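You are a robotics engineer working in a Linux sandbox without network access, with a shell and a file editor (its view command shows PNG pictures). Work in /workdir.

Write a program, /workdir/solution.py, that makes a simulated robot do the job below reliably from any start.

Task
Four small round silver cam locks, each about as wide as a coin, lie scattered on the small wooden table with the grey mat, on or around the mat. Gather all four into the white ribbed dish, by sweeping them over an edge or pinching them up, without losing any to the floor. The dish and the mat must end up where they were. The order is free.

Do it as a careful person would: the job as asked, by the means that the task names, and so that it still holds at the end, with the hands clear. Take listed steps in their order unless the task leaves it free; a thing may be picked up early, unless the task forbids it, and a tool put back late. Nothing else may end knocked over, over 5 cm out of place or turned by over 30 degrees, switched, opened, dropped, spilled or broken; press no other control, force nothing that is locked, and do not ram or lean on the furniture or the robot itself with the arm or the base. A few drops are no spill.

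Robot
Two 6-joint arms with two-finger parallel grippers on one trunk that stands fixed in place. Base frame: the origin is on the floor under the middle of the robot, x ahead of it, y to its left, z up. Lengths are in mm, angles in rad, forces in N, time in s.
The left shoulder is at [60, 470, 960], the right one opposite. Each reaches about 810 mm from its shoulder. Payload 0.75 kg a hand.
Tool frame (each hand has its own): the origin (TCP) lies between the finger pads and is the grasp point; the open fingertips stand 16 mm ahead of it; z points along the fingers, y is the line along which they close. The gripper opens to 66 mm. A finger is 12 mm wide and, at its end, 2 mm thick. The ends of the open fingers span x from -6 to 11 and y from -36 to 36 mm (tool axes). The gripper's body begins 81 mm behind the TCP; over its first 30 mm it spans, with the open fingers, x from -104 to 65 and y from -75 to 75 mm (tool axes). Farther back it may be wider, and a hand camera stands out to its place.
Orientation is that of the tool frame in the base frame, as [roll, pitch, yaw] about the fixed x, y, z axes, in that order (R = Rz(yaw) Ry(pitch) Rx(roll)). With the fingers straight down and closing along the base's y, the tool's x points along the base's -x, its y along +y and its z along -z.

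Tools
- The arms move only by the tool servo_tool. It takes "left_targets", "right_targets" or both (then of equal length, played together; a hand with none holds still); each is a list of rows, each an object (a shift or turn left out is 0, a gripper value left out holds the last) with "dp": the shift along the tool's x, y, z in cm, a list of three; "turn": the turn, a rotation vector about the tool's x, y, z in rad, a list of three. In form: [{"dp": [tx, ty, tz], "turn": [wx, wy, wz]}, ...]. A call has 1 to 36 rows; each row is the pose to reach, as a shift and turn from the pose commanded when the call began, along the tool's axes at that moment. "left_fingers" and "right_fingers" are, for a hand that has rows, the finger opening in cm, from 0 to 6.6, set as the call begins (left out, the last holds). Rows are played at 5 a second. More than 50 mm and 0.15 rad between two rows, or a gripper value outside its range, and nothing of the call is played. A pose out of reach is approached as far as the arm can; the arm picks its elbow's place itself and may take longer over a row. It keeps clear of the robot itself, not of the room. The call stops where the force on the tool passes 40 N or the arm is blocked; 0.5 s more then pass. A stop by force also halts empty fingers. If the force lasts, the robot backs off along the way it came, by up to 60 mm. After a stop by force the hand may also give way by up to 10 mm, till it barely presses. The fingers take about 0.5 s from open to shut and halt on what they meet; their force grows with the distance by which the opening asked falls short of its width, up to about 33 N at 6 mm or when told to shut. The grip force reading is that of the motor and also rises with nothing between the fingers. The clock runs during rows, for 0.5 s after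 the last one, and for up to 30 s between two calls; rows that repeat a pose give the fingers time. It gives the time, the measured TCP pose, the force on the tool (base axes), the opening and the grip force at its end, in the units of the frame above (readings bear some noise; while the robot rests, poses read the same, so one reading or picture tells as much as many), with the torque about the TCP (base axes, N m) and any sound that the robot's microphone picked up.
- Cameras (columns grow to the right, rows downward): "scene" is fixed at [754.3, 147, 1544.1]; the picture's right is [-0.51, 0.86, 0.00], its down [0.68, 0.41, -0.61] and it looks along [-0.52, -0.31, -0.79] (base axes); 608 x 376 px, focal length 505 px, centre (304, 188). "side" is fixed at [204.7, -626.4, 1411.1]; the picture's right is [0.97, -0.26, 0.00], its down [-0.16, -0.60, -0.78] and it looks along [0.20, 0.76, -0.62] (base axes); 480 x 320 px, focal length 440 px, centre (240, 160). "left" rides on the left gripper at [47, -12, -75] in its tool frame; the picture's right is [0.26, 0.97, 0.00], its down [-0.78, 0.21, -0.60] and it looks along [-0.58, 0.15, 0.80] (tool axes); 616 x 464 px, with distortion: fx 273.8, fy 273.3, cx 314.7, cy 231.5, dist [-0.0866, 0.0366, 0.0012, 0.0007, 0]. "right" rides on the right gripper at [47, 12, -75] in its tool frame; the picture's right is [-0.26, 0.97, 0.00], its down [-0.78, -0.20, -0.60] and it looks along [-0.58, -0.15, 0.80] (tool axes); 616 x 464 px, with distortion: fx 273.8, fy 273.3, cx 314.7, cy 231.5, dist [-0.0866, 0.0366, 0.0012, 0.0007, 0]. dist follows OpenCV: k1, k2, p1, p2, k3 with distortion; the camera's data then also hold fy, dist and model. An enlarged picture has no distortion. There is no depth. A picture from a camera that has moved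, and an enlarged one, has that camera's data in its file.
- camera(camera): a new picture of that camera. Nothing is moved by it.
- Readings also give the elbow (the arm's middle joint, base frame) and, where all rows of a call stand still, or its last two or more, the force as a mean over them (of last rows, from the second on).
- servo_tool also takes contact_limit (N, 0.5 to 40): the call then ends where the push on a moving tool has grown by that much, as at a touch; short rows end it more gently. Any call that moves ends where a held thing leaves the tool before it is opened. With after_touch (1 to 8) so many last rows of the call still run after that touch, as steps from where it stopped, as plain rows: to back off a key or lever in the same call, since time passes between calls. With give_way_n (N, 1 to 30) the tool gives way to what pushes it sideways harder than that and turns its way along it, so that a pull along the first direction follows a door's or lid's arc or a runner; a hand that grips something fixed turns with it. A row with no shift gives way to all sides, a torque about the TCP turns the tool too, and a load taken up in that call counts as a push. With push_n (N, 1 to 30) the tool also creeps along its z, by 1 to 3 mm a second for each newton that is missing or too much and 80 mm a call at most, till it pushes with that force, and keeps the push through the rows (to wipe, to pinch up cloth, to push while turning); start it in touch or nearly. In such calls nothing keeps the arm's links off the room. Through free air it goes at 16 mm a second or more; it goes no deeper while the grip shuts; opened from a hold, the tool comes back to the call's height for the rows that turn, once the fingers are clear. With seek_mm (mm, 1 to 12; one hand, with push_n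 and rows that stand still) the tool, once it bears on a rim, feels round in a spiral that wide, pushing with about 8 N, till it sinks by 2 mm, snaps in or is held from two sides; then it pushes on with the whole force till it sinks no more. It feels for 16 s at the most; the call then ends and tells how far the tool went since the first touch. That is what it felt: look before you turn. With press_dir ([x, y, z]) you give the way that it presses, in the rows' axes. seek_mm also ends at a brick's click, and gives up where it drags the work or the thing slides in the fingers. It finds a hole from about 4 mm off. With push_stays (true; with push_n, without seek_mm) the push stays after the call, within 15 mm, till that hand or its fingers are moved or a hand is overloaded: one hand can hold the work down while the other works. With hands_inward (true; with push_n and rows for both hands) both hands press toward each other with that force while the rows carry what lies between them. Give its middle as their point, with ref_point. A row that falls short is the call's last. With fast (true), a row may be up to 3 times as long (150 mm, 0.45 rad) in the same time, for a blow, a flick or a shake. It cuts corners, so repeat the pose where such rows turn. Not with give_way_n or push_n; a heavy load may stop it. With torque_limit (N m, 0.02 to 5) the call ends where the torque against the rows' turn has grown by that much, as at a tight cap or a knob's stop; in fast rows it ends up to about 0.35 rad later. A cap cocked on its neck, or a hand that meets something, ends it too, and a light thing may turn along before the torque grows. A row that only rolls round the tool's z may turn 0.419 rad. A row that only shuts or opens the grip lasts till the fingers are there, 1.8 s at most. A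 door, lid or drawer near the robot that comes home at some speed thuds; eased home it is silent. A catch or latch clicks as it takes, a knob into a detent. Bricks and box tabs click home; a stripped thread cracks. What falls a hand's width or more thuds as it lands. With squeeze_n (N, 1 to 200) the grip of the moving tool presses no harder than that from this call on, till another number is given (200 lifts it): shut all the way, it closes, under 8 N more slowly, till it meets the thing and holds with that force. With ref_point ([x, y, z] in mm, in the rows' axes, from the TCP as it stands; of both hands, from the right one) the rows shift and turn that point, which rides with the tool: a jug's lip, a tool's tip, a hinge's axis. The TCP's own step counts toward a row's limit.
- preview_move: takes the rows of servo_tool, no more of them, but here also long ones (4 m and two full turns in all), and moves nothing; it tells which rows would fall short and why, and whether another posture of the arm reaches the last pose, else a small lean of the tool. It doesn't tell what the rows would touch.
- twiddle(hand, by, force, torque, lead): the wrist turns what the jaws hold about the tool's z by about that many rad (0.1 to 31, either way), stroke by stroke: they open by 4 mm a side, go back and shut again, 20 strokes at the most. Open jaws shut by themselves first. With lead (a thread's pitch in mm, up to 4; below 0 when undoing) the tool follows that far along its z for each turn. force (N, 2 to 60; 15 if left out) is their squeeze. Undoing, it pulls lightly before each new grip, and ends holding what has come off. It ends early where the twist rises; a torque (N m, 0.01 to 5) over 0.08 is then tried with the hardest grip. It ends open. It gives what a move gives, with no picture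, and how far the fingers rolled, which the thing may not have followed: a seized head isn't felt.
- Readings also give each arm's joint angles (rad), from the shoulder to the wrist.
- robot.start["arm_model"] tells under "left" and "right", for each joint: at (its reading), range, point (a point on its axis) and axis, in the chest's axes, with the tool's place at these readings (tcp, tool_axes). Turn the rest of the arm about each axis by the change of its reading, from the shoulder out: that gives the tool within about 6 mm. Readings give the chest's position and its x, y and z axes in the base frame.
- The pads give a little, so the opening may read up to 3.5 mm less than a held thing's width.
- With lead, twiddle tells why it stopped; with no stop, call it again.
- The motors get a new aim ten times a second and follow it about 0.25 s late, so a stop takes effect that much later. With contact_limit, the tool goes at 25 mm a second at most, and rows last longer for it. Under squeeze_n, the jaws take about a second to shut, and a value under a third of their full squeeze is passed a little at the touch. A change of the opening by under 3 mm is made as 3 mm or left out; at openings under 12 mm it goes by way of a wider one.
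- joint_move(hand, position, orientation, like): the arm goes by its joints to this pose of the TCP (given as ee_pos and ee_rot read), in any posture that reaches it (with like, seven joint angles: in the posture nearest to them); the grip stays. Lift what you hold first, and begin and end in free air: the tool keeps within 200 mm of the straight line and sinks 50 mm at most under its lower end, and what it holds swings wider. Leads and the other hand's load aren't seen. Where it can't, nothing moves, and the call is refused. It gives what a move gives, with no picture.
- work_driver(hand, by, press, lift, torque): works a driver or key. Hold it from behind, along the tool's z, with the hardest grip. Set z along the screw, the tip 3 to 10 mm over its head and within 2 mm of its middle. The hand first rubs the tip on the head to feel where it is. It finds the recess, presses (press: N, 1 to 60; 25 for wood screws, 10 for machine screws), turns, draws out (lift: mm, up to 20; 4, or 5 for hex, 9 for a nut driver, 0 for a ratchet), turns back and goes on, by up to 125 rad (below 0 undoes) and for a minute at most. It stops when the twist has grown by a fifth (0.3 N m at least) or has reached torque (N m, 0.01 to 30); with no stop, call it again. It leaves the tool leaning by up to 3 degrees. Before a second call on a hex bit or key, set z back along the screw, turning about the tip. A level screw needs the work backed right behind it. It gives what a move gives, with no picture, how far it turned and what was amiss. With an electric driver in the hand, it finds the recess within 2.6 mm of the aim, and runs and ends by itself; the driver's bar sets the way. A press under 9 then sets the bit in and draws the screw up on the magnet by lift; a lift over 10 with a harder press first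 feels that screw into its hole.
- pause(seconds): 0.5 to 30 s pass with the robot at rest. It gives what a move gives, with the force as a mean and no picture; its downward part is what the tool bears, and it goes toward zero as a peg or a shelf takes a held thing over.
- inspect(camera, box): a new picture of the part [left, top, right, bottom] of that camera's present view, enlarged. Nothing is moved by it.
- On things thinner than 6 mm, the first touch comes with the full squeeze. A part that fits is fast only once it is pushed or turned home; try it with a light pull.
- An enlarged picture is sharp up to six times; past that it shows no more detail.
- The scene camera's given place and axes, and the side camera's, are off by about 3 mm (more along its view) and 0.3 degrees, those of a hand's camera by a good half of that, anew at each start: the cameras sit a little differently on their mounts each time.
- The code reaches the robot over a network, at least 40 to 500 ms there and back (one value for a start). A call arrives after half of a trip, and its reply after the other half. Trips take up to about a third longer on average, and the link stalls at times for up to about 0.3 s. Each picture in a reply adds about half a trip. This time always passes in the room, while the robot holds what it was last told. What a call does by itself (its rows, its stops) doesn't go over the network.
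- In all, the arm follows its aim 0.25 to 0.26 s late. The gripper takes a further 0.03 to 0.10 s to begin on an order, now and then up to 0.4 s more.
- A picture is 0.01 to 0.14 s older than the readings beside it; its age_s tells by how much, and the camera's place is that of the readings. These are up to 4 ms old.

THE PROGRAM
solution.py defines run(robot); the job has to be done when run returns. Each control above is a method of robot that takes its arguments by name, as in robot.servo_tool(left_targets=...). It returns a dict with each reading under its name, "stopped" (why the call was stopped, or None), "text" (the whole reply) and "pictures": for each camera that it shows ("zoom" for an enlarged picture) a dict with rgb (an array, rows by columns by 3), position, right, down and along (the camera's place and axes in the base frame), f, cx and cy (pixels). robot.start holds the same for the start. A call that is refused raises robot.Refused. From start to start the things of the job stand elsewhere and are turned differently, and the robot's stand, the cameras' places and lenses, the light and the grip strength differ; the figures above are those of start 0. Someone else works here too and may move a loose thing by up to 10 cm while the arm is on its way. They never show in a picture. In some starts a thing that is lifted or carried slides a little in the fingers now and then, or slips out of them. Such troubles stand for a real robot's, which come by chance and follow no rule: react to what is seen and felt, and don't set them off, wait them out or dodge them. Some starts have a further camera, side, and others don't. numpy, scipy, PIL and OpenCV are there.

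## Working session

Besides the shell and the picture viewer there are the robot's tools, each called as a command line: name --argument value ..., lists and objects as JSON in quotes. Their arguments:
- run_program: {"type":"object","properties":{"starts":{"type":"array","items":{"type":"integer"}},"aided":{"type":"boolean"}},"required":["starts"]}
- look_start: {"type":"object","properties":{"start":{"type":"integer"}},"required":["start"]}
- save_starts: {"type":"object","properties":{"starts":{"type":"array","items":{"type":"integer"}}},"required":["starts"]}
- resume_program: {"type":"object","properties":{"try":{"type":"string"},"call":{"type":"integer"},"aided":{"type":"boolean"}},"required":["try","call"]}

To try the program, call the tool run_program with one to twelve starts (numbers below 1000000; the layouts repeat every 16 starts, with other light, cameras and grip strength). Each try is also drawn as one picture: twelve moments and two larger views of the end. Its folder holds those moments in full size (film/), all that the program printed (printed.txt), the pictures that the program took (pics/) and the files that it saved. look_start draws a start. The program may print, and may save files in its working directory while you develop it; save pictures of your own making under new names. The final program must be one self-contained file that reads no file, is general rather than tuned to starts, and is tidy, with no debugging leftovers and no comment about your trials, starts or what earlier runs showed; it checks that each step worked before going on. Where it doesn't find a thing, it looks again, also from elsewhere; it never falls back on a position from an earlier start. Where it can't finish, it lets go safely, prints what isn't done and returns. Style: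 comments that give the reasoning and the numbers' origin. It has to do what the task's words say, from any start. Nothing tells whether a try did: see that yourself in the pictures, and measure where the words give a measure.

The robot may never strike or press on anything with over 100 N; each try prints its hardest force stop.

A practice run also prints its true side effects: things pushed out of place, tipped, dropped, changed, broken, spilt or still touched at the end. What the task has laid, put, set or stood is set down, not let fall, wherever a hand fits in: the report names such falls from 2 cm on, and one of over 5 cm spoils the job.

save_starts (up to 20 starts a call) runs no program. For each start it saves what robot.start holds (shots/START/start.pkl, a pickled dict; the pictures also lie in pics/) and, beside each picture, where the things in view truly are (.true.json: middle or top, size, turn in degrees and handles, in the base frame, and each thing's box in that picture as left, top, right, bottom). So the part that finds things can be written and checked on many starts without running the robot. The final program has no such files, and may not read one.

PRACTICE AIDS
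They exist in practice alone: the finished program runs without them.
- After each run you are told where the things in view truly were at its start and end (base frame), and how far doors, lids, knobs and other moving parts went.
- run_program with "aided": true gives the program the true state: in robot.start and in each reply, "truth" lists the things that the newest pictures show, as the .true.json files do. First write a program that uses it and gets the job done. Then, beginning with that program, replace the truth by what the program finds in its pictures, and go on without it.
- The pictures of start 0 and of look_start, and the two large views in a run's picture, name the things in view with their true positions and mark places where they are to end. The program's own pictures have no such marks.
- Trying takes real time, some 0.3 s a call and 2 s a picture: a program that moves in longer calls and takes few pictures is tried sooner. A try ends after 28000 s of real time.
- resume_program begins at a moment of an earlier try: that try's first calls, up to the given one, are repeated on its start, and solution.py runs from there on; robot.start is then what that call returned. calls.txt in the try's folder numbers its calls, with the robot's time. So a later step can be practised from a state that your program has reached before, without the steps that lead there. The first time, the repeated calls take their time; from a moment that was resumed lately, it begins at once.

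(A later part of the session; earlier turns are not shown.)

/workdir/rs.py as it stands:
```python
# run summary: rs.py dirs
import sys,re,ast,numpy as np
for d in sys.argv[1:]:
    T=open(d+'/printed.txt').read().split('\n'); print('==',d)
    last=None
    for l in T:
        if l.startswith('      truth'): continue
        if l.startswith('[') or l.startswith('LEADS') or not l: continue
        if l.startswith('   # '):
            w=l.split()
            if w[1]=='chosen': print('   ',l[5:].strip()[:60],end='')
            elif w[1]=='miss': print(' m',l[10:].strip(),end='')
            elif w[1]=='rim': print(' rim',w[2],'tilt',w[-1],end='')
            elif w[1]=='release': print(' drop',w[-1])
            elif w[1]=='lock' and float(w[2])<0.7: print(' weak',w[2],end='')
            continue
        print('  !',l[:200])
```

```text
truly, parts that move: lift platform slides from 0 (shut) to 500 (open) mm: -0 at the start, -0 to -0 on the way, -0 at the end; cabinet lift crank turns from 0 (shut) to 360 (open) degrees: -0 at the start, -0 to -0 on the way, -0 at the end
.09 F [-23.  -3.   2.] w 31.8 lead [ -1  -4 -25  -6  14   2]
   # lock 0.99 [585.2 -20.5 794.9] [ 5.6  5.5 -1.1] [-0. -0.  1.]
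[104] t225.8 r to [578. -23. 834.] miss rtz [ 1.   0.2 -0.7] rot 0.1 q4 0.92 F [-20.  -1.   5.] w 31.8 lead [ -2 -10 -12  -3  -3   1]
   # lock 1.03 [585.  -20.4 794.5] [-0.2  0.1 -0.4] [-0. -0.  1.]
[106] t228.4 r to [577. -23. 820.] miss rtz [-0.2 -1.   0.8] rot 0.2 q4 0.93 F [4. 1. 5.] w 31.8 lead [-1 -7  0 -7 -8  8]
[107] t230.6 r to [577. -23. 807.] miss rtz [-0.3 -0.3  0. ] rot 0.1 q4 0.94 F [ 0. -1.  5.] w 31.6 lead [ 3 -6 -3 -3 -6  3]
   # lock 1.00 [583.9 -20.8 794.9] [-1.1 -0.4  0.5] [ 0. -0.  1.]
   # miss [ 1.  -0.3 -0.4]
[110] t239.0 r to [ 523. -148.  866.] miss rtz [-1.7  0.3 -0.8] rot 0.6 q4 1.25 F [22.  2. -5.] w 13.6 lead [ -2 -49   2  -2   0   0]
      truth [(500.0, -140.0, 794.0, 0), (519.0, -159.0, 794.0, 0), (523.0, -126.0, 794.0, 0), (525.0, -152.0, 851.0, 28)]
   # rim 0.71 [ 513.7 -141.3  823.9] 13.06 [ 1.2 -1.8  0. ] 15.00
[112] t241.4 r to [ 527. -143.  855.] miss rtz [1.3 0.1 1.5] rot 0.3 q4 1.22 F [-19.  -2.   2.] w 13.6 lead [ 2 -8 -9 -2 -8  0]
[113] t244.0 r to [ 527. -143.  830.] miss rtz [0.2 0.4 1.5] rot 0.4 q4 1.25 F [ 4. -1.  5.] w 13.6 lead [ 1 -3 -3  2 -3 -2]
[114] t246.2 r to [ 527. -143.  818.] miss rtz [-0.2  1.5 -1.6] rot 0.4 q4 1.26 F [-6.  0.  4.] w 13.6 lead [-4 -5 -7  1  3  3]
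   # release [ 15.   -2.9 -21.8] 5.70
[116] t251.6 r to [ 526. -142.  878.] miss rtz [-0.8 -1.1  0. ] rot 0.3 q4 1.20 F [ 0.  0. -9.] w 20.4 lead [ -1 -48 -11  -3  -1   6]
[117] t255.8 r to [ 250. -235. 1050.] miss rtz [-2.6 -0.8  7.3] rot 1.4 q4 1.91 F [11. -1.  1.] w 20.4 lead [  1 -24  -2   7   2  -3]
   # dish 0.96 [ 509.4 -146.   827. ]
   # inside 0.87 [(([  7., -19., -30.]), (0.85)), (([-12.,   0., -30.]), (0.79))]
[122] t265.2 r to [ 485. -147.  930.] miss rtz [-0.4 -0.1 -1.1] rot 0.3 q4 1.23 F [-19.   1.  -3.] w 66.0 lead [-2 -8 -9  0 -1  0]
      truth [(500.0, -140.0, 794.0, 0), (519.0, -159.0, 794.0, 0), (523.0, -126.0, 794.0, 0), (531.0, -144.0, 794.0, 0)]
   # inside 1.00 [(([  5., -18., -31.]), (1.06)), (([ 17.,  -4., -31.]), (0.99)), (([-13.,   1., -29.]), (0.97)), (([ 10.,  15., -30.]), (1.04))]
[124] t272.8 r to [ 250. -235. 1050.] miss rtz [-2.1  0.5  7.2] rot 1.3 q4 1.91 F [13. -2.  3.] w 66.0 lead [  1 -25   0   0   3   1]
   # locks []
4 of 4 cam locks are in the dish.
LEADS left [[-2, -50, -14, -4, -8, -4], [2, -5, 3, 4, 4, 4]]
LEADS right [[-2, -48, -11, 0, -5, -1], [2, -5, -1, 0, 4, -1]]

start 11: the program ran to its end; ended at 225 s after 121 calls; force stops 0; side effects: none; picture: runs/011_start11/film.png
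truly, at the start (base frame, mm): cam lock middle [590.0, -48.0, 794.0], turned -90.0 degrees; ramekin middle [520.0, -168.0, 803.0], turned 0.0 degrees; cam lock middle [550.0, 12.0, 794.0], turned -90.0 degrees; cam lock middle [500.0, -48.0, 794.0], turned -90.0 degrees; cam lock middle [460.0, 12.0, 794.0], turned -90.0 degrees; heatproof iron mat middle [550.0, -8.0, 784.0], turned -90.0 degrees; lift platform middle [579.0, -78.0, 760.0], slid to -0.0 (shut 0.0, open 500.0)
truly, at the end (base frame, mm): cam lock middle [539.0, -180.0, 794.0], turned -92.0 degrees; ramekin middle [526.0, -172.0, 803.0], turned 0.0 degrees; cam lock middle [522.0, -194.0, 796.0], turned -55.0 degrees; cam lock middle [524.0, -142.0, 794.0], turned -115.0 degrees; cam lock middle [515.0, -169.0, 794.0], turned -103.0 degrees
truly, parts that move: lift platform slides from 0 (shut) to 500 (open) mm: -0 at the start, -0 to -0 on the way, -0 at the end; cabinet lift crank turns from 0 (shut) to 360 (open) degrees: -0 at the start, -0 to -0 on the way, -0 at the end
] rot 0.3 q4 1.09 F [-24.  -0.   1.] w 32.0 lead [ -3  -8 -17  11  -2 -13]
[93] t177.0 r to [585. -49. 838.] miss rtz [-0.6  1.6  0.5] rot 0.2 q4 0.93 F [-30.  -0.   1.] w 32.0 lead [ -4  -6 -16   7   0 -11]
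   # lock 0.99 [588.4 -45.9 797.3] [-1.9 -0.1 -1.4] [-0.  0.  1.]
[95] t179.1 r to [583. -49. 823.] miss rtz [ 0.5 -1.6 -0.2] rot 0.5 q4 0.94 F [5. 1. 6.] w 32.0 lead [ -3 -12  12  -2 -15   3]
[96] t181.1 r to [583. -49. 810.] miss rtz [-0.9 -1.1  0.6] rot 0.7 q4 0.97 F [8. 1. 5.] w 32.0 lead [-1 -4 -4  0 -4 -2]
   # lock 1.01 [587.4 -45.3 797.6] [-1.   0.6  0.2] [-0.  0.  1.]
   # miss [-0.1 -2.2  0.3]
[99] t189.3 r to [ 522. -184.  862.] miss rtz [-1.3 -0.8 -3.2] rot 0.4 q4 1.05 F [27.  3. -3.] w 13.8 lead [ -2 -47  -2  -5   8  -6]
      truth [(510.0, -166.0, 794.0, 0), (517.0, -192.0, 796.0, 90), (520.0, -190.0, 842.0, 35), (533.0, -162.0, 794.0, 0)]
   # rim 0.37 [ 533.9 -165.   822.6] 11.62 [-6.1 16.5  0. ] 0.00
[101] t191.8 r to [ 542. -173.  849.] miss rtz [-1.1  0.6  1.9] rot 0.3 q4 0.87 F [-31.  -1.  -2.] w 13.8 lead [ -2   0 -30   3  12  -3]
[102] t194.0 r to [ 542. -173.  826.] miss rtz [-0.8 -0.8 -3.8] rot 0.2 q4 0.89 F [-4. -1.  5.] w 13.8 lead [-1 -7 -4 -5 -4  5]
[103] t195.8 r to [ 542. -173.  814.] miss rtz [-0.6  0.2 -0.3] rot 0.5 q4 0.89 F [-14.  -1.   6.] w 13.8 lead [  1  -9   4  -5 -15   0]
   # release [  7.3 -12.2 -23.2] 3.80
[105] t200.4 r to [ 543. -172.  873.] miss rtz [0.4 0.9 0.6] rot 0.3 q4 0.80 F [-5. -1. -9.] w 19.8 lead [ -1 -47 -22   2   9   0]
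[106] t204.4 r to [ 250. -235. 1050.] miss rtz [-1.6 -1.2  8. ] rot 1.1 q4 1.90 F [14. -1.  5.] w 19.8 lead [  4 -28   6   6   2   6]
   # dish 0.95 [ 518.9 -180.9  819.4]
   # inside 0.95 [(([ 14.,  -8., -30.]), (0.75)), (([-10.,   3., -30.]), (0.69)), (([ -4., -23., -30.]), (0.76))]
[111] t212.3 r to [ 495. -179.  925.] miss rtz [1.5 0.3 1.2] rot 0.3 q4 1.30 F [-22.  -0.  -3.] w 66.0 lead [ -2 -10 -13   1   2   0]
      truth [(515.0, -169.0, 794.0, 0), (522.0, -194.0, 796.0, 90), (524.0, -142.0, 794.0, 0), (539.0, -180.0, 794.0, 0)]
   # inside 1.00 [(([ 13.,  -8., -31.]), (0.94)), (([ -2.,  30., -28.]), (0.9)), (([ -5., -21., -31.]), (0.73)), (([-11.,   3., -29.]), (0.84))]
[113] t219.1 r to [ 250. -235. 1050.] miss rtz [-3.2 -1.7  8.3] rot 1.1 q4 1.91 F [11. -1.  4.] w 66.0 lead [  6 -23   2  -3   0   6]
   # locks []
4 of 4 cam locks are in the dish.
LEADS left [[-2, -50, -14, -4, -8, -4], [2, -5, 3, 4, 4, 4]]
LEADS right [[-2, -47, -24, -5, -6, -5], [1, -6, -2, 5, 9, 5]]

start 14: the program ran to its end; ended at 207 s after 116 calls; force stops 0; side effects: none; picture: runs/011_start14/film.png
truly, at the start (base frame, mm): cam lock middle [561.0, -70.0, 794.0], turned -90.0 degrees; ramekin middle [491.0, -190.0, 803.0], turned 0.0 degrees; cam lock middle [521.0, -10.0, 794.0], turned -90.0 degrees; cam lock middle [471.0, -70.0, 794.0], turned -90.0 degrees; cam lock middle [431.0, -10.0, 794.0], turned -90.0 degrees; heatproof iron mat middle [521.0, -30.0, 784.0], turned -90.0 degrees; lift platform middle [550.0, -100.0, 760.0], slid to -0.0 (shut 0.0, open 500.0)
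truly, at the end (base frame, mm): cam lock middle [484.0, -183.0, 794.0], turned -98.0 degrees; ramekin middle [491.0, -190.0, 803.0], turned 0.0 degrees; cam lock middle [474.0, -203.0, 794.0], turned -101.0 degrees; cam lock middle [499.0, -207.0, 794.0], turned -102.0 degrees; cam lock middle [507.0, -182.0, 794.0], turned -105.0 degrees; heatproof iron mat middle [521.0, -30.0, 784.0], turned -90.0 degrees; lift platform middle [550.0, -100.0, 760.0], slid to -0.0 (shut 0.0, open 500.0)
truly, parts that move: lift platform slides from 0 (shut) to 500 (open) mm: -0 at the start, -0 to -0 on the way, -0 at the end; cabinet lift crank turns from 0 (shut) to 360 (open) degrees: -0 at the start, -0 to -0 on the way, -0 at the end
.] w 20.4 lead [  9 -28   4  -8   1  12]
   # dish 0.98 [ 493.1 -190.3  821.6]
   # inside 0.95 [(([ 16.,   8., -30.]), (0.84)), (([ -7.,   7., -30.]), (0.83)), (([  4., -15., -30.]), (0.74))]
   # locks [(([523., -10., 791.]), (0.98))]
   # chosen right [523.  -10.1 790.8] 28.00
[91] t167.8 r to [506. -27. 871.] miss rtz [ 2.  -1.  -0.1] rot 0.3 q4 1.10 F [-14.   1.   2.] w 32.6 lead [ -2 -15   4   3 -13  -4]
      truth [(484.0, -183.0, 794.0, 0), (494.0, -205.0, 794.0, 0), (507.0, -182.0, 794.0, 0), (521.0, -10.0, 794.0, 0)]
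   # lock 0.99 [522.7 -16.3 791.9] [-0.3 -6.3  1.1] [0. 0. 1.]
[93] t171.2 r to [520. -19. 831.] miss rtz [-2.4  1.1 -1.5] rot 0.4 q4 0.97 F [-26.   1.   1.] w 32.6 lead [ -5  -6 -17   5   5  -2]
   # lock 1.05 [523.  -15.3 793. ] [0.3 1.1 1.1] [0. 0. 1.]
[95] t173.6 r to [520. -18. 819.] miss rtz [ 0.5 -0.5  0. ] rot 0.3 q4 0.96 F [-24.  -0.   2.] w 32.6 lead [ -4  -8 -13   7  -4  -7]
[96] t175.7 r to [520. -18. 806.] miss rtz [ 0.3 -0.5  0.6] rot 0.2 q4 0.96 F [-1.  0.  4.] w 32.6 lead [-3 -7 -4  5 -5 -6]
   # lock 0.97 [522.8 -15.4 793.9] [-0.1 -0.1  0.8] [0. 0. 1.]
   # miss [ 0.4 -0.5 -0.2]
[99] t184.7 r to [ 484. -196.  860.] miss rtz [ 0.5  0.7 -1.1] rot 0.1 q4 1.19 F [22.  0. -4.] w 13.3 lead [ -4 -48   0  -1   5  -3]
      truth [(482.0, -193.0, 845.0, 30), (484.0, -183.0, 794.0, 0), (494.0, -205.0, 794.0, 0), (507.0, -182.0, 794.0, 0)]
   # rim 0.66 [ 491.5 -194.4  825.5] 14.55 [1.  1.5 0. ] -5.00
[101] t187.0 r to [ 483. -200.  849.] miss rtz [1.3 0.6 0.2] rot 0.4 q4 1.23 F [23.  2. -2.] w 13.3 lead [ -5 -45  -2   1   1  -3]
[102] t189.1 r to [ 483. -200.  829.] miss rtz [ 1.2 -1.3  1.3] rot 0.4 q4 1.25 F [3. 1. 5.] w 13.3 lead [-2 -5 -2 -1  3  2]
[103] t191.2 r to [ 483. -200.  817.] miss rtz [-1.3  0.7 -0.5] rot 0.4 q4 1.26 F [-8.  0.  3.] w 13.3 lead [ 2 -8 -2 -1 -4  2]
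   # release [-13.5  -8.2 -21.3] 5.74
[105] t196.3 r to [ 481. -200.  873.] miss rtz [-0.9  0.4  0.5] rot 0.2 q4 1.21 F [-1. -0. -9.] w 19.6 lead [  0 -43 -15   2   3  -3]
[106] t200.0 r to [ 250. -235. 1050.] miss rtz [-1.9  1.8  7.1] rot 1.3 q4 1.91 F [13. -1.  5.] w 19.6 lead [ -1 -24   0  -2   4  -5]
   # dish 0.98 [ 493.2 -190.3  821.8]
   # inside 0.95 [(([ 16.,   8., -30.]), (0.84)), (([-17., -13., -30.]), (0.85)), (([ -7.,   7., -30.]), (0.83)), (([  8., -17., -30.]), (0.53))]
   # locks []
4 of 4 cam locks are in the dish.
LEADS left [[-2, -50, -14, -4, -8, -4], [2, -5, 3, 4, 4, 4]]
LEADS right [[-3, -46, -12, 1, 1, -4], [3, -7, -2, 5, 5, -1]]
```

```bash
cd /workdir && ls && cat build.sh && wc -l src/*.py dbg.py rs.py && cat src/a_head.py src/b_vision.py
```

```text
an1.py
an2.py
an3.py
an4.py
an5.py
build.sh
dbg.py
ds
ds.py
exp_drop.py
kin.py
main.py
mont.py
old_crosses.py
pics
rs.py
runs
shots
solution.py
src
start0
summ.py
t1.py
t10.py
t11.py
t12.py
t13.py
t14.py
t2.py
t3.py
t4.py
t5.py
t6.py
t7.py
t8.py
t9.py
v
vis.py
#!/bin/bash
# build.sh [dbg]: concatenates src into main.py, and into solution.py (with the logging wrapper if asked)
cd /workdir; cat src/[a-y]_*.py > main.py
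if [ -n "$1" ]; then cat main.py $@ > solution.py; else cp main.py solution.py; fi
   44 src/a_head.py
  173 src/b_vision.py
  121 src/c_locks.py
  184 src/d_arm.py
  137 src/e_plan.py
  264 src/f_job.py
   40 dbg.py
   17 rs.py
  980 total
"""Pinch up the four cam locks one by one and set them down in the ribbed dish.

The fixed cameras tell where things lie. The arms read their own pose only to some millimetres and
degrees, so each pinch and each set-down is aimed anew with the hand's camera, whose error is the
fingers' error and cancels out. Lengths are in mm, angles in rad.
"""
from collections import namedtuple
from contextlib import contextmanager, suppress
from functools import partial

import cv2
import numpy as np
from scipy import ndimage
from scipy.optimize import least_squares, minimize
from scipy.spatial.transform import Rotation

UP = np.array([0.0, 0.0, 1.0])

# The things of the job, measured in enlarged pictures.
LOCKS = 4
LOCK_RADIUS, LOCK_HEIGHT, CHAMFER = 7.4, 12.0, 1.2
MAT_THICKNESS = 8.0
RIM_RADIUS, RIM_TUBE = 42.8, 2.5      # the rim is a round bead; a dish's place is the bead's middle
RIM_HEIGHT = 44.0                     # bead above the table
DISH_DEPTH = 36.0                     # bead above the dish's floor
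DISH_INSIDE, DISH_FOOT = 38.5, 43.5   # radius of the wall inside, and outside at the foot


def unit(v):
    return v / np.linalg.norm(v, axis=-1, keepdims=True)


def level(angle):
    """Horizontal unit vector(s) with this heading."""
    return np.stack([np.cos(angle), np.sin(angle), np.zeros_like(angle)], -1)


def apart(a, b):
    """Horizontal distance."""
    return np.linalg.norm((np.asarray(a) - np.asarray(b))[..., :2], axis=-1)


def at_height(point, z):
    return np.array([point[0], point[1], z])

# ---------------------------------------------------------------------------------------- pictures

def project(pic, points):
    """Pixels of base-frame points; what lies behind or far beside the camera falls off the picture."""
    d = np.asarray(points, float) - pic["position"]
    depth = np.maximum(d @ pic["along"], 1e-3)
    x, y = np.clip(d @ pic["right"] / depth, -3, 3), np.clip(d @ pic["down"] / depth, -3, 3)
    if "dist" in pic:
        k1, k2, p1, p2, k3 = pic["dist"]
        r = x * x + y * y
        g = 1 + r * (k1 + r * (k2 + r * k3))
        x, y = (x * g + 2 * p1 * x * y + p2 * (r + 2 * x * x),
                y * g + p1 * (r + 2 * y * y) + 2 * p2 * x * y)
    return np.stack([pic["cx"] + pic["f"] * x, pic["cy"] + pic.get("fy", pic["f"]) * y], -1)


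def colours(pic, points):
    """The picture's colours at a 2-D array of points, NaN where they are out of view."""
    uv = (project(pic, points) - 0.5).astype(np.float32)
    return cv2.remap(pic["rgb"].astype(np.float32), uv[..., 0], uv[..., 1], cv2.INTER_LINEAR,
                     borderMode=cv2.BORDER_CONSTANT, borderValue=(np.nan,) * 3)


def pixel_size(pic, point):
    return (point - pic["position"]) @ pic["along"] / pic["f"]


def level_grid(centre, half, step):
    """Square of points in the horizontal plane through centre; sampling it gives a view from above."""
    g = np.arange(-round(half / step), round(half / step) + 1) * step
    x, y = np.meshgrid(g, g)
    return centre + np.stack([x, y, 0 * x], -1)


def along_sight(pic, points, z):
    """Where the lines of sight to points cross this height."""
    sight = points - pic["position"]
    return pic["position"] + sight * (z - pic["position"][2]) / sight[..., 2:]


def peaks(score, radius, least):
    """(row, column) of the local maxima above least, the best first."""
    found = np.argwhere((score == ndimage.maximum_filter(score, 2 * radius + 1)) & (score > least))
    return sorted(map(tuple, found), key=lambda at: -score[at])


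def enlarge(robot, camera, view, point, half):
    """Enlarged picture of the surroundings of a point, or None if they are out of this view."""
    frame = np.array(view["rgb"].shape[1::-1])
    around = project(view, point + half * np.vstack([level(np.arange(8) * np.pi / 4), UP / 4, -UP / 4]))
    low, high = np.maximum(around.min(0), 0), np.minimum(around.max(0), frame)
    if (high - low).min() < 6:
        return None
    size = frame * np.clip(((high - low) / frame).max(), 1 / 6, 1)      # sharp up to six times
    corner = np.clip((low + high - size) / 2, 0, frame - size)
    box = [int(v) for v in np.r_[corner, corner + size].round()]
    return robot.inspect(camera=camera, box=box)["pictures"]["zoom"]


# ------------------------------------------------------------------------------------------- table

class Table:
    """The part of the table top seen so far: the convex outline of the wood that the dish stands on."""

    def __init__(self, dish):
        self.centre = dish - RIM_HEIGHT * UP
        self.outline = (dish + 80 * level(np.arange(12) * np.pi / 6))[:, :2].astype(np.float32)

    def within(self, points):
        """How far points are inside the outline; negative outside."""
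        sides = np.roll(self.outline, -1, 0) - self.outline
        inward = unit(sides[:, ::-1] * (-1, 1))
        return (points[..., :2] @ inward.T - (self.outline * inward).sum(1)).min(-1)

    def extend(self, pic):
        grid = level_grid(self.centre, 480, 4)
        red, green, blue = colours(pic, grid).transpose(2, 0, 1) + 1
        steep = apart(grid, pic["position"]) < 0.9 * (pic["position"] - grid)[..., 2]   # or shelves behind join in
        lit, known = steep & (red > 45) & (green > 0.58 * red), self.within(grid) > 0   # not black, not red paint
        if (lit & known).sum() < 100:
            return
        # Wood has 0.5 to 0.7 as much blue as red, by the colour cast; the grey mat 1.4 times wood's share.
        wood = lit & (blue / red < 1.18 * min(np.percentile((blue / red)[lit & known], 20), 0.72))
        parts, _ = ndimage.label(ndimage.binary_opening(wood, iterations=2))
        top = np.isin(parts, parts[known & (parts > 0)])
        self.outline = cv2.convexHull(np.vstack([self.outline, grid[top][:, :2]]).astype(np.float32))[:, 0]

    def tiles(self, size):
        """Middles of squares that cover the top, from the middle outward."""
        low, high = self.outline.min(0), self.outline.max(0)
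        count = np.maximum(np.ceil((high - low) / size - 0.1), 1).astype(int)
        middles = [at_height(low + (high - low) * (np.array(index) + 0.5) / count, self.centre[2])
                   for index in np.ndindex(*count)]
        return sorted(middles, key=lambda middle: apart(middle[:2], (low + high) / 2))


# -------------------------------------------------------------------------------------------- dish

# lean: how the picture shows it turned, which is the camera's error; share: of its outline that shows
Dish = namedtuple("Dish", "centre lean share")


def dish_edges(pic, centre, lean):
    """The dish's three clear edges: points on them, and normals toward their darker side.

    They are the far rim against the table, the near rim against the inside, and the near foot.
    """
    up, out = lean.apply(UP), lean.apply(level(np.linspace(0, 2 * np.pi, 72, endpoint=False)))
    points, normals = [], []
    for radius, drop, side, facing, least in ((RIM_RADIUS, 0, 1, -1, -0.1), (RIM_RADIUS, 0, -1, 1, 0.0),
                                              (DISH_FOOT - RIM_TUBE, RIM_HEIGHT - 3, 1, 1, 0.15)):
        ring = centre + radius * out - drop * up
        view = unit(pic["position"] - ring)
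        normal = side * unit(np.cross(np.cross(up, out), view))
        use = facing * (view * out).sum(1) > least
        points.append((ring + RIM_TUBE * normal)[use])
        normals.append(normal[use])
    return np.vstack(points), np.vstack(normals)


def fit_dish(pic, centre):
    """Pull the dish's outline onto the picture's edges; its known size gives the distance."""
    size, lean = pixel_size(pic, centre), Rotation.identity()
    step = max(0.25, size / 2)
    for reach in (9, 6, 4, 2.5, 2.5, 2.5):
        points, normals = dish_edges(pic, centre, lean)
        offsets = np.arange(-reach - 2 * step, reach + 2.5 * step, step)
        rgb = colours(pic, points[:, None] + offsets[:, None] * normals[:, None])
        if np.isfinite(rgb).mean() < 0.2:
            return Dish(centre, lean, 0.0)
        white = np.log(rgb[..., 2] + 10)                    # blue parts white from wood best
        finger = rgb[..., 0] < 0.3 * np.nanmedian(rgb[..., 0])
        fall = np.nan_to_num(white[:, :-4] - white[:, 4:]) * ~(finger[:, 4:] | finger[:, :-4])
        use = fall.max(1) > 0.1
        near = np.maximum(fall - 0.6 * fall.max(1, keepdims=True), 0)
        near *= abs(np.arange(fall.shape[1]) - fall.argmax(1)[:, None]) <= 3
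        shift = ((near * offsets[2:-2]).sum(1) / np.maximum(near.sum(1), 1e-9))[use]
        # The unknowns are a shift and a turn, the latter in mm at the rim. Both are drawn weakly to zero.
        effect = np.hstack([normals, np.cross(points - centre, normals)[:, :2] / RIM_RADIUS])[use]
        so_far = np.r_[0, 0, 0, lean.as_rotvec()[:2] * RIM_RADIUS]
        fit = least_squares(lambda m: np.r_[effect @ m - shift, (so_far + m) * (0.002, 0.002, 0.002, 0.2, 0.2)],
                            np.zeros(5), loss="cauchy", f_scale=max(reach / 4, 0.6))
        centre, lean = centre + fit.x[:3], Rotation.from_rotvec(np.r_[(so_far + fit.x)[3:] / RIM_RADIUS, 0])
    return Dish(centre, lean, np.sum(abs(fit.fun[:-5]) < max(0.8, 0.6 * size)) / len(points))


def dish_guesses(pic, around, half, heights):
    """Places where a white ring of the rim's size shows at one of these heights, the best first."""
    step = 2.0
    off = apart(level_grid(np.zeros(3), 54, step), np.zeros(3)) - RIM_RADIUS
    window = (abs(off) < 10) / np.sum(abs(off) < 10)
    ring = np.exp(-0.5 * (off / 2.5) ** 2)
    ring -= (ring * window).sum()
    ring *= window / np.sqrt((ring ** 2 * window).sum())
    guesses = []
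    for z in heights:
        grid = level_grid(at_height(around, z), half + 54, step)
        white = np.log(colours(pic, grid)[..., 2] + 20)
        if np.isfinite(white).any():
            white = np.nan_to_num(white - np.nanmedian(white))
            variance = cv2.filter2D(white ** 2, -1, window) - cv2.filter2D(white, -1, window) ** 2
            score = cv2.filter2D(white, -1, ring) / np.sqrt(np.maximum(variance, 0) + 0.05 ** 2)
            score[abs(grid - around)[..., :2].max(-1) > half] = 0
            guesses += [(score[at], grid[at]) for at in peaks(score, 15, 0.12)[:3]]
    return [place for _, place in sorted(guesses, key=lambda guess: -guess[0])]


def find_dish(pic, around, half, heights):
    """The best fitting dish in this picture."""
    fits = [fit_dish(pic, guess) for guess in dish_guesses(pic, around, half, heights)[:8]] if pic else []
    fits = [dish for dish in fits if min(heights) - 30 < dish.centre[2] < max(heights) + 30]
    return max(fits + [Dish(around, Rotation.identity(), 0.0)], key=lambda dish: dish.share)
```

```bash
cd /workdir && cat src/c_locks.py src/d_arm.py
```

```text
# ------------------------------------------------------------------------------------------- locks

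# match: the share of its edges that show, and up to 0.2 for its cross
Lock = namedtuple("Lock", "middle axis match")
LIKELY, SURE = 0.52, 0.65             # a corner of the mat or of a finger matches up to 0.5


def edge_field(rgb, sigma):
    """Sharp edges as complex numbers: twice their direction, and a length that levels off at 1.

    Polished metal may be lighter or darker than its ground, so an edge's sign is dropped.
    Soft shadows are taken out as what a wider blur leaves.
    """
    seen = np.isfinite(rgb[..., 0])
    nearest = ndimage.distance_transform_edt(~seen, return_distances=False, return_indices=True)
    shade = np.log(rgb[tuple(nearest)] + 10)
    gy, gx = np.gradient(cv2.GaussianBlur(shade, (0, 0), sigma) - cv2.GaussianBlur(shade, (0, 0), 3 * sigma), axis=(0, 1))
    power = (gx ** 2 + gy ** 2).sum(-1)
    return ((gx + 1j * gy) ** 2).sum(-1) / (power + 4 * np.median(power[seen]) + 1e-9) * seen


def lock_edges(axis, sight, across):
    """A lock's visible edges as complex places across the line of sight, and their weights."""
    def flat(points):
        return points @ across / (1 + points @ sight / (sight @ sight))
    near = axis if axis @ sight < 0 else -axis
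    beside = unit(np.cross(near, sight + 1e-3))
    angle = np.linspace(0, 2 * np.pi, 73)[:, None]
    out = np.cos(angle) * beside + np.sin(angle) * np.cross(near, beside)
    end, shoulder = near * LOCK_HEIGHT / 2, near * (LOCK_HEIGHT / 2 - CHAMFER)
    along = np.linspace(-1, 1, 15)[:, None] * shoulder
    lines = [(end + (LOCK_RADIUS - CHAMFER) * out, near + 0 * out), (shoulder + LOCK_RADIUS * out, out + near),
             (-shoulder + LOCK_RADIUS * out, out), (-end + (LOCK_RADIUS - CHAMFER) * out, out - near),
             (along + LOCK_RADIUS * beside, near + 0 * along), (along - LOCK_RADIUS * beside, near + 0 * along)]
    places = np.concatenate([flat((points[1:] + points[:-1]) / 2) for points, _ in lines])
    steps = np.concatenate([np.diff(flat(points)) * (facing[1:] @ sight < 0) for points, facing in lines])
    return places, -steps.conj() ** 2 / (abs(steps) + 1e-9) / abs(steps).sum()


def near_end(pic, lock):
    """The middle of the lock's end that faces the camera."""
    return lock.middle + LOCK_HEIGHT / 2 * lock.axis * np.sign(lock.axis @ (pic["position"] - lock.middle))


def weigh_face(pic, lock):
    """Mend a match by that end's looks: a dark cross counts for it, red paint or a black finger against."""
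    ring = Rotation.align_vectors([lock.axis], [UP])[0].apply(level(np.arange(16) * np.pi / 8))
    rgb = colours(pic, near_end(pic, lock) + np.array([0.5 * ring, 5.3 * ring]))
    cross, metal = np.median(np.nan_to_num(rgb), axis=1) + 10
    if metal[1] < 0.6 * metal[0] or metal.mean() < 0.3 * (np.percentile(pic["rgb"][::8, ::8], 75) + 10):
        return lock._replace(match=0.0)
    return lock._replace(match=lock.match + 0.2 * np.clip(np.log(metal.sum() / cross.sum()) / 0.5, 0, 1))


def fit_lock(pic, middle, reach):
    """The lock within reach of this point, standing or lying, by its edges; its size gives the distance."""
    if pic is None:
        return Lock(middle, UP, 0.0)
    step = 0.2
    sight = middle - pic["position"]
    right = unit(np.cross(sight, pic["down"]))
    across = right + 1j * np.cross(unit(sight), right)
    half = round((reach + 12) / step)
    plane = step * (np.arange(-half, half) + 1j * np.arange(-half, half)[:, None])
    rgb = colours(pic, middle + (plane[..., None] * across.conj()).real)
    if np.isfinite(rgb).mean() < 0.5:
        return Lock(middle, UP, 0.0)
    field = edge_field(rgb, max(0.25, 0.8 * pixel_size(pic, middle)) / step)
    spectrum, starts = np.fft.fft2(field), []
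    for axis in [UP, *level(np.arange(18) * np.pi / 18)]:
        places, weights = lock_edges(axis, sight, across)
        for size in (0.95, 1.0, 1.05):
            pattern = np.zeros_like(field)
            rows, columns = (np.round(part * size / step).astype(int) for part in (places.imag, places.real))
            np.add.at(pattern, (rows, columns), weights.conj())
            score = np.fft.ifft2(spectrum * np.fft.fft2(pattern).conj()).real * (abs(plane) <= reach)
            starts.append((score.max(), plane.flat[score.argmax()], size, axis))

    def refine(place, size, axis):
        """Mend place and size, and the axis too, since the camera's lean is some degrees off."""
        def pose(m):
            turn = Rotation.from_rotvec((m[3] * across.real + m[4] * across.imag + m[5] * unit(sight)) / 5)
            return place + m[0] + 1j * m[1], size + m[2] / 8, turn.apply(axis)

        def misfit(m):
            at, scale, leaning = pose(m)
            places, weights = lock_edges(leaning, sight, across)
            at = (at + scale * places) / step
            return 0.03 * m[3:] @ m[3:] - (ndimage.map_coordinates(field, [at.imag + half, at.real + half], order=1) @ weights).real

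        fit = minimize(misfit, np.zeros(6), method="Nelder-Mead",
                       options={"initial_simplex": 0.3 * np.eye(7, 6, -1), "xatol": 0.03, "fatol": 0.002})
        at, scale, leaning = pose(fit.x)
        return Lock(pic["position"] + (sight + (at * across.conj()).real) / scale, leaning, -fit.fun)

    starts.sort(key=lambda start: -start[0])
    return max((weigh_face(pic, refine(*start[1:])) for start in starts[:4]), key=lambda lock: lock.match)


def find_locks(pic, centre, half, wanted=None, least=LIKELY):
    """The locks near the horizontal plane through centre; wanted masks the places to try."""
    step = 0.5
    grid = level_grid(centre, half + 10, step)
    rgb = colours(pic, grid) if pic else np.nan
    if np.isfinite(rgb).mean() < 0.02:
        return []
    field = edge_field(rgb, max(0.4, 0.8 * pixel_size(pic, centre)) / step)
    # Around a lock edges run every way and cancel; along the mat's border or the grain they add up.
    mixed = ndimage.gaussian_filter(abs(field), 9) - abs(ndimage.gaussian_filter(field, 9))
    mixed *= (abs(grid - centre).max(-1) <= half) & (wanted(grid) if wanted else True)
    fits = []
    while mixed.max() > 0.33 and len(fits) < 16:
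        tried = grid[np.unravel_index(mixed.argmax(), mixed.shape)]
        lock = fit_lock(pic, tried, 8)
        places = along_sight(pic, np.array([lock.middle, near_end(pic, lock)]), centre[2])
        mixed *= (apart(grid, tried) > 9) & ((apart(grid, places[0]) > 12) | (lock.match < LIKELY))
        fits.append((lock, places))
    return [lock for lock, places in fits if lock.match > least         # fits that share a middle or an end are one lock
            and not any(rival.match > lock.match and apart(places, at).min() < 10 for rival, at in fits)]


# --------------------------------------------------------------------------------------------- arm

WRIST_TO_TCP, ARM_LINK = 200.0, 303.0         # from the arm's model; upper arm and forearm are about equal
# How far a joint's command has to run ahead before friction lets the joint follow, for a falling
# and a rising angle. The shoulder's is the large one. These are first values; the moves tune them.
FIRST_LEAD = np.array([[-2.5, -50, -14, -4, -8, -4], [2.5, -5, 3, 4, 4, 4]]) / 1000
NO_MOVE = 0.0012                      # a joint's step that shifts the fingers by well under 1 mm
EMPTY, OVERFULL = 6.0, 21.0           # one lock between the fingers reads 10 to 19, as it is turned


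class Interrupted(Exception):
    """A step did not go as planned; the job takes a new look at the table."""


def attitude(heading, tilt, bank=0.0):
    """Tool axes: fingers leaning by tilt toward heading and closing across it, camera behind them."""
    return Rotation.from_euler("xyz", [bank, np.pi - tilt, heading]).as_matrix()


def turn_between(start, end):
    """Rotation vector from one set of tool axes to another, in the former's axes."""
    return Rotation.from_matrix(start.T @ end).as_rotvec()


def straight(start, end, step):
    """Poses (TCP, tool axes) from one to another, about step mm apart; a turn counts at 250 mm."""
    shift, turn = end[0] - start[0], turn_between(start[1], end[1])
    count = int(np.clip(np.ceil(max(np.linalg.norm(shift), 250 * np.linalg.norm(turn)) / step), 1, 28))
    return [(start[0] + part * shift, start[1] @ Rotation.from_rotvec(part * turn).as_matrix())
            for part in np.arange(1, count + 1) / count]


class Arm:
    """One arm, with straight moves that make up for the friction in its joints."""

    def __init__(self, robot, side):
        self.robot, self.side = robot, side
        model, chest = robot.start["arm_model"][side], np.array(robot.start["chest position"])
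        self.used = [j for j, axis in enumerate(model["axis"]) if np.any(axis)]
        self.model_angles = np.array(model["at"])[self.used]
        self.pivots = np.array(model["point"])[self.used] + chest
        self.joint_axes = unit(np.array(model["axis"])[self.used])
        self.model_tcp = model["tcp"] + chest
        self.model_tool = Rotation.from_matrix(np.transpose(model["tool_axes"])).as_matrix()
        self.shoulder = self.pivots[1]
        self.lead = FIRST_LEAD.copy()
        self.read(robot.start)
        self.command = self.angles
        self.mount = dict(robot.start["pictures"][side])                # the hand's camera, in tool axes
        self.mount["position"] = self.mount["position"] - self.tcp
        for key in ("position", "right", "down", "along"):
            self.mount[key] = self.mount[key] @ self.axes

    def forward(self, angles):
        """The TCP, the tool's axes and the Jacobian at these joint angles."""
        turns = Rotation.from_rotvec(self.joint_axes * (angles - self.model_angles)[:, None]).as_matrix()
        frame, shift, pivots, axes = np.eye(3), np.zeros(3), [], []
        for turn, pivot, axis in zip(turns, self.pivots, self.joint_axes):
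            pivots.append(frame @ pivot + shift)
            axes.append(frame @ axis)
            shift, frame = shift + frame @ (pivot - turn @ pivot), frame @ turn
        tcp = frame @ self.model_tcp + shift
        return tcp, frame @ self.model_tool, np.hstack([np.cross(axes, tcp - pivots), axes]).T

    def inverse(self, tcp, axes, angles):
        """The joint angles for a pose, in the posture nearest to the given ones."""
        for _ in range(25):
            at, now, jacobian = self.forward(angles)
            step = np.linalg.lstsq(jacobian, np.r_[tcp - at, now @ turn_between(now, axes)], rcond=None)[0]
            angles = angles + step / max(1, abs(step).max() / 0.2)
            if abs(step).max() < 1e-5:
                break
        return angles

    def bearing(self, point):
        return np.arctan2(point[1] - self.shoulder[1], point[0] - self.shoulder[0])

    def posture(self, tcp, axes):
        """For poses: the distance from shoulder to wrist, and how far the wrist is bent."""
        span = tcp - WRIST_TO_TCP * axes[..., 2] - self.shoulder
        stretch = np.linalg.norm(span, axis=-1, keepdims=True)
        elbow_up = np.sqrt(np.maximum(ARM_LINK ** 2 - stretch ** 2 / 4, 0))
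        forearm = unit(span / 2 - elbow_up * unit(UP - span * span[..., 2:] / stretch ** 2))
        return stretch[..., 0], np.arccos(np.clip((forearm * axes[..., 2]).sum(-1), -1, 1))

    def read(self, reply):
        self.tcp = np.array(reply[self.side + "_ee_pos"])
        self.axes = Rotation.from_euler("xyz", reply[self.side + "_ee_rot"]).as_matrix()
        self.angles = self.inverse(self.tcp, self.axes, np.array(reply[self.side + "_joint angles"])[self.used])
        self.width = reply[self.side + "_width"]

    def zoom(self, point, half):
        """Enlarged picture of a point's surroundings from the hand's camera."""
        view = dict(self.mount, **{key: self.axes @ self.mount[key] for key in ("position", "right", "down", "along")})
        view["position"] += self.tcp
        return enlarge(self.robot, self.side, view, point, half)

    def play(self, commands, fingers=None, **options):
        """Send joint commands as rows, which count from the last commanded pose."""
        tcp, axes, _ = self.forward(self.command)
        options[self.side + "_targets"] = [{"dp": list((at - tcp) @ axes / 10), "turn": list(turn_between(axes, to))}
                                           for at, to, _ in map(self.forward, commands)]
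        if fingers is not None:
            options[self.side + "_fingers"] = fingers / 10
        try:
            reply = self.robot.servo_tool(**options)
        except self.robot.Refused as why:
            raise Interrupted(f"the {self.side} arm's move was refused: {why}")
        self.read(reply)
        trouble = reply["stopped"] or ("out of reach" in reply["text"] and "out of reach")
        self.command = self.angles if trouble else commands[-1]
        if trouble:
            raise Interrupted(f"the {self.side} arm stopped: {trouble}")

    def follow(self, poses, tune=True, fingers=None):
        """Go through these poses, one a row. Only moves in free air near the table tune the leads."""
        aim = expected = self.angles
        lead, way, commands = self.command - expected, np.zeros(6), []
        for tcp, axes in poses:
            aim = self.inverse(tcp, axes, aim)
            moving = abs(aim - expected) > NO_MOVE
            way = np.where(moving, np.sign(aim - expected), way)
            lead = np.where(moving, np.where(way > 0, self.lead[1], self.lead[0]), lead)
            if not commands:
                commands.append(expected + lead)        # take up the slack first, so all joints start together
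            expected = np.where(moving, aim, expected)
            commands.append(expected + lead)
        self.play(commands + commands[-1:] * 2, fingers)
        if tune:
            for row, sign in enumerate((-1, 1)):
                seen = np.clip(self.command - self.angles, FIRST_LEAD[row] - 0.02, FIRST_LEAD[row] + 0.02)
                self.lead[row] += 0.6 * (seen - self.lead[row]) * (way == sign)

    def move(self, tcp, axes, step=15.0, **options):
        self.follow(straight((self.tcp, self.axes), (tcp, axes), step), **options)

    def settle(self, tcp, axes, step=5.0):
        """Move, and mend the miss until it is small; its height matters less."""
        for _ in range(4):
            self.move(tcp, axes, step)
            if apart(self.tcp, tcp) < 2 and abs(self.tcp[2] - tcp[2]) < 4:
                return
        if np.linalg.norm(self.tcp - tcp) > 8:
            raise Interrupted(f"the {self.side} arm doesn't get to its place")

    def insist(self, tcp, axes, step):
        """Move along a way that is known to be free; far out, friction alone can cause a stop."""
        for _ in range(3):
            try:
                self.move(tcp, axes, step, tune=False)
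                if np.linalg.norm(self.tcp - tcp) < 16:
                    return
            except Interrupted as why:
                print(why)
        raise Interrupted(f"the {self.side} arm is stuck")

    def lower(self, tcp, axes):
        """The last bit down. The arm yields 2 mm a newton, so an aim just past a surface is a light touch."""
        self.move(tcp, axes, 4, tune=False)
        if self.tcp[2] > tcp[2] + 2.5:
            self.move(tcp - min(self.tcp[2] - tcp[2] - 1, 3) * UP, axes, 4, tune=False)

    def grip(self, opening, **options):
        self.play([self.command] * 5, opening, **options)

    def holds(self):
        """Whether there is something between the shut fingers; it takes them a second to show a loss."""
        with suppress(Interrupted):
            self.grip(0)
        return self.width > EMPTY

    def park(self):
        """Put the hand beside the trunk, clear of the table and of the other arm."""
        tcp = self.shoulder + (190, -0.5 * self.shoulder[1], 90)
        axes = attitude(self.bearing(tcp), 0.15)
        if np.linalg.norm(self.tcp - tcp) > 30:
            self.insist(tcp, axes, 25)
            # Rows count from the last command, which stops leave unsure; a joint move sets it outright.
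            with suppress(self.robot.Refused):
                orientation = Rotation.from_matrix(axes).as_euler("xyz")
                self.read(self.robot.joint_move(hand=self.side, position=list(tcp), orientation=list(orientation)))
                self.command = self.inverse(tcp, axes, self.angles)
```

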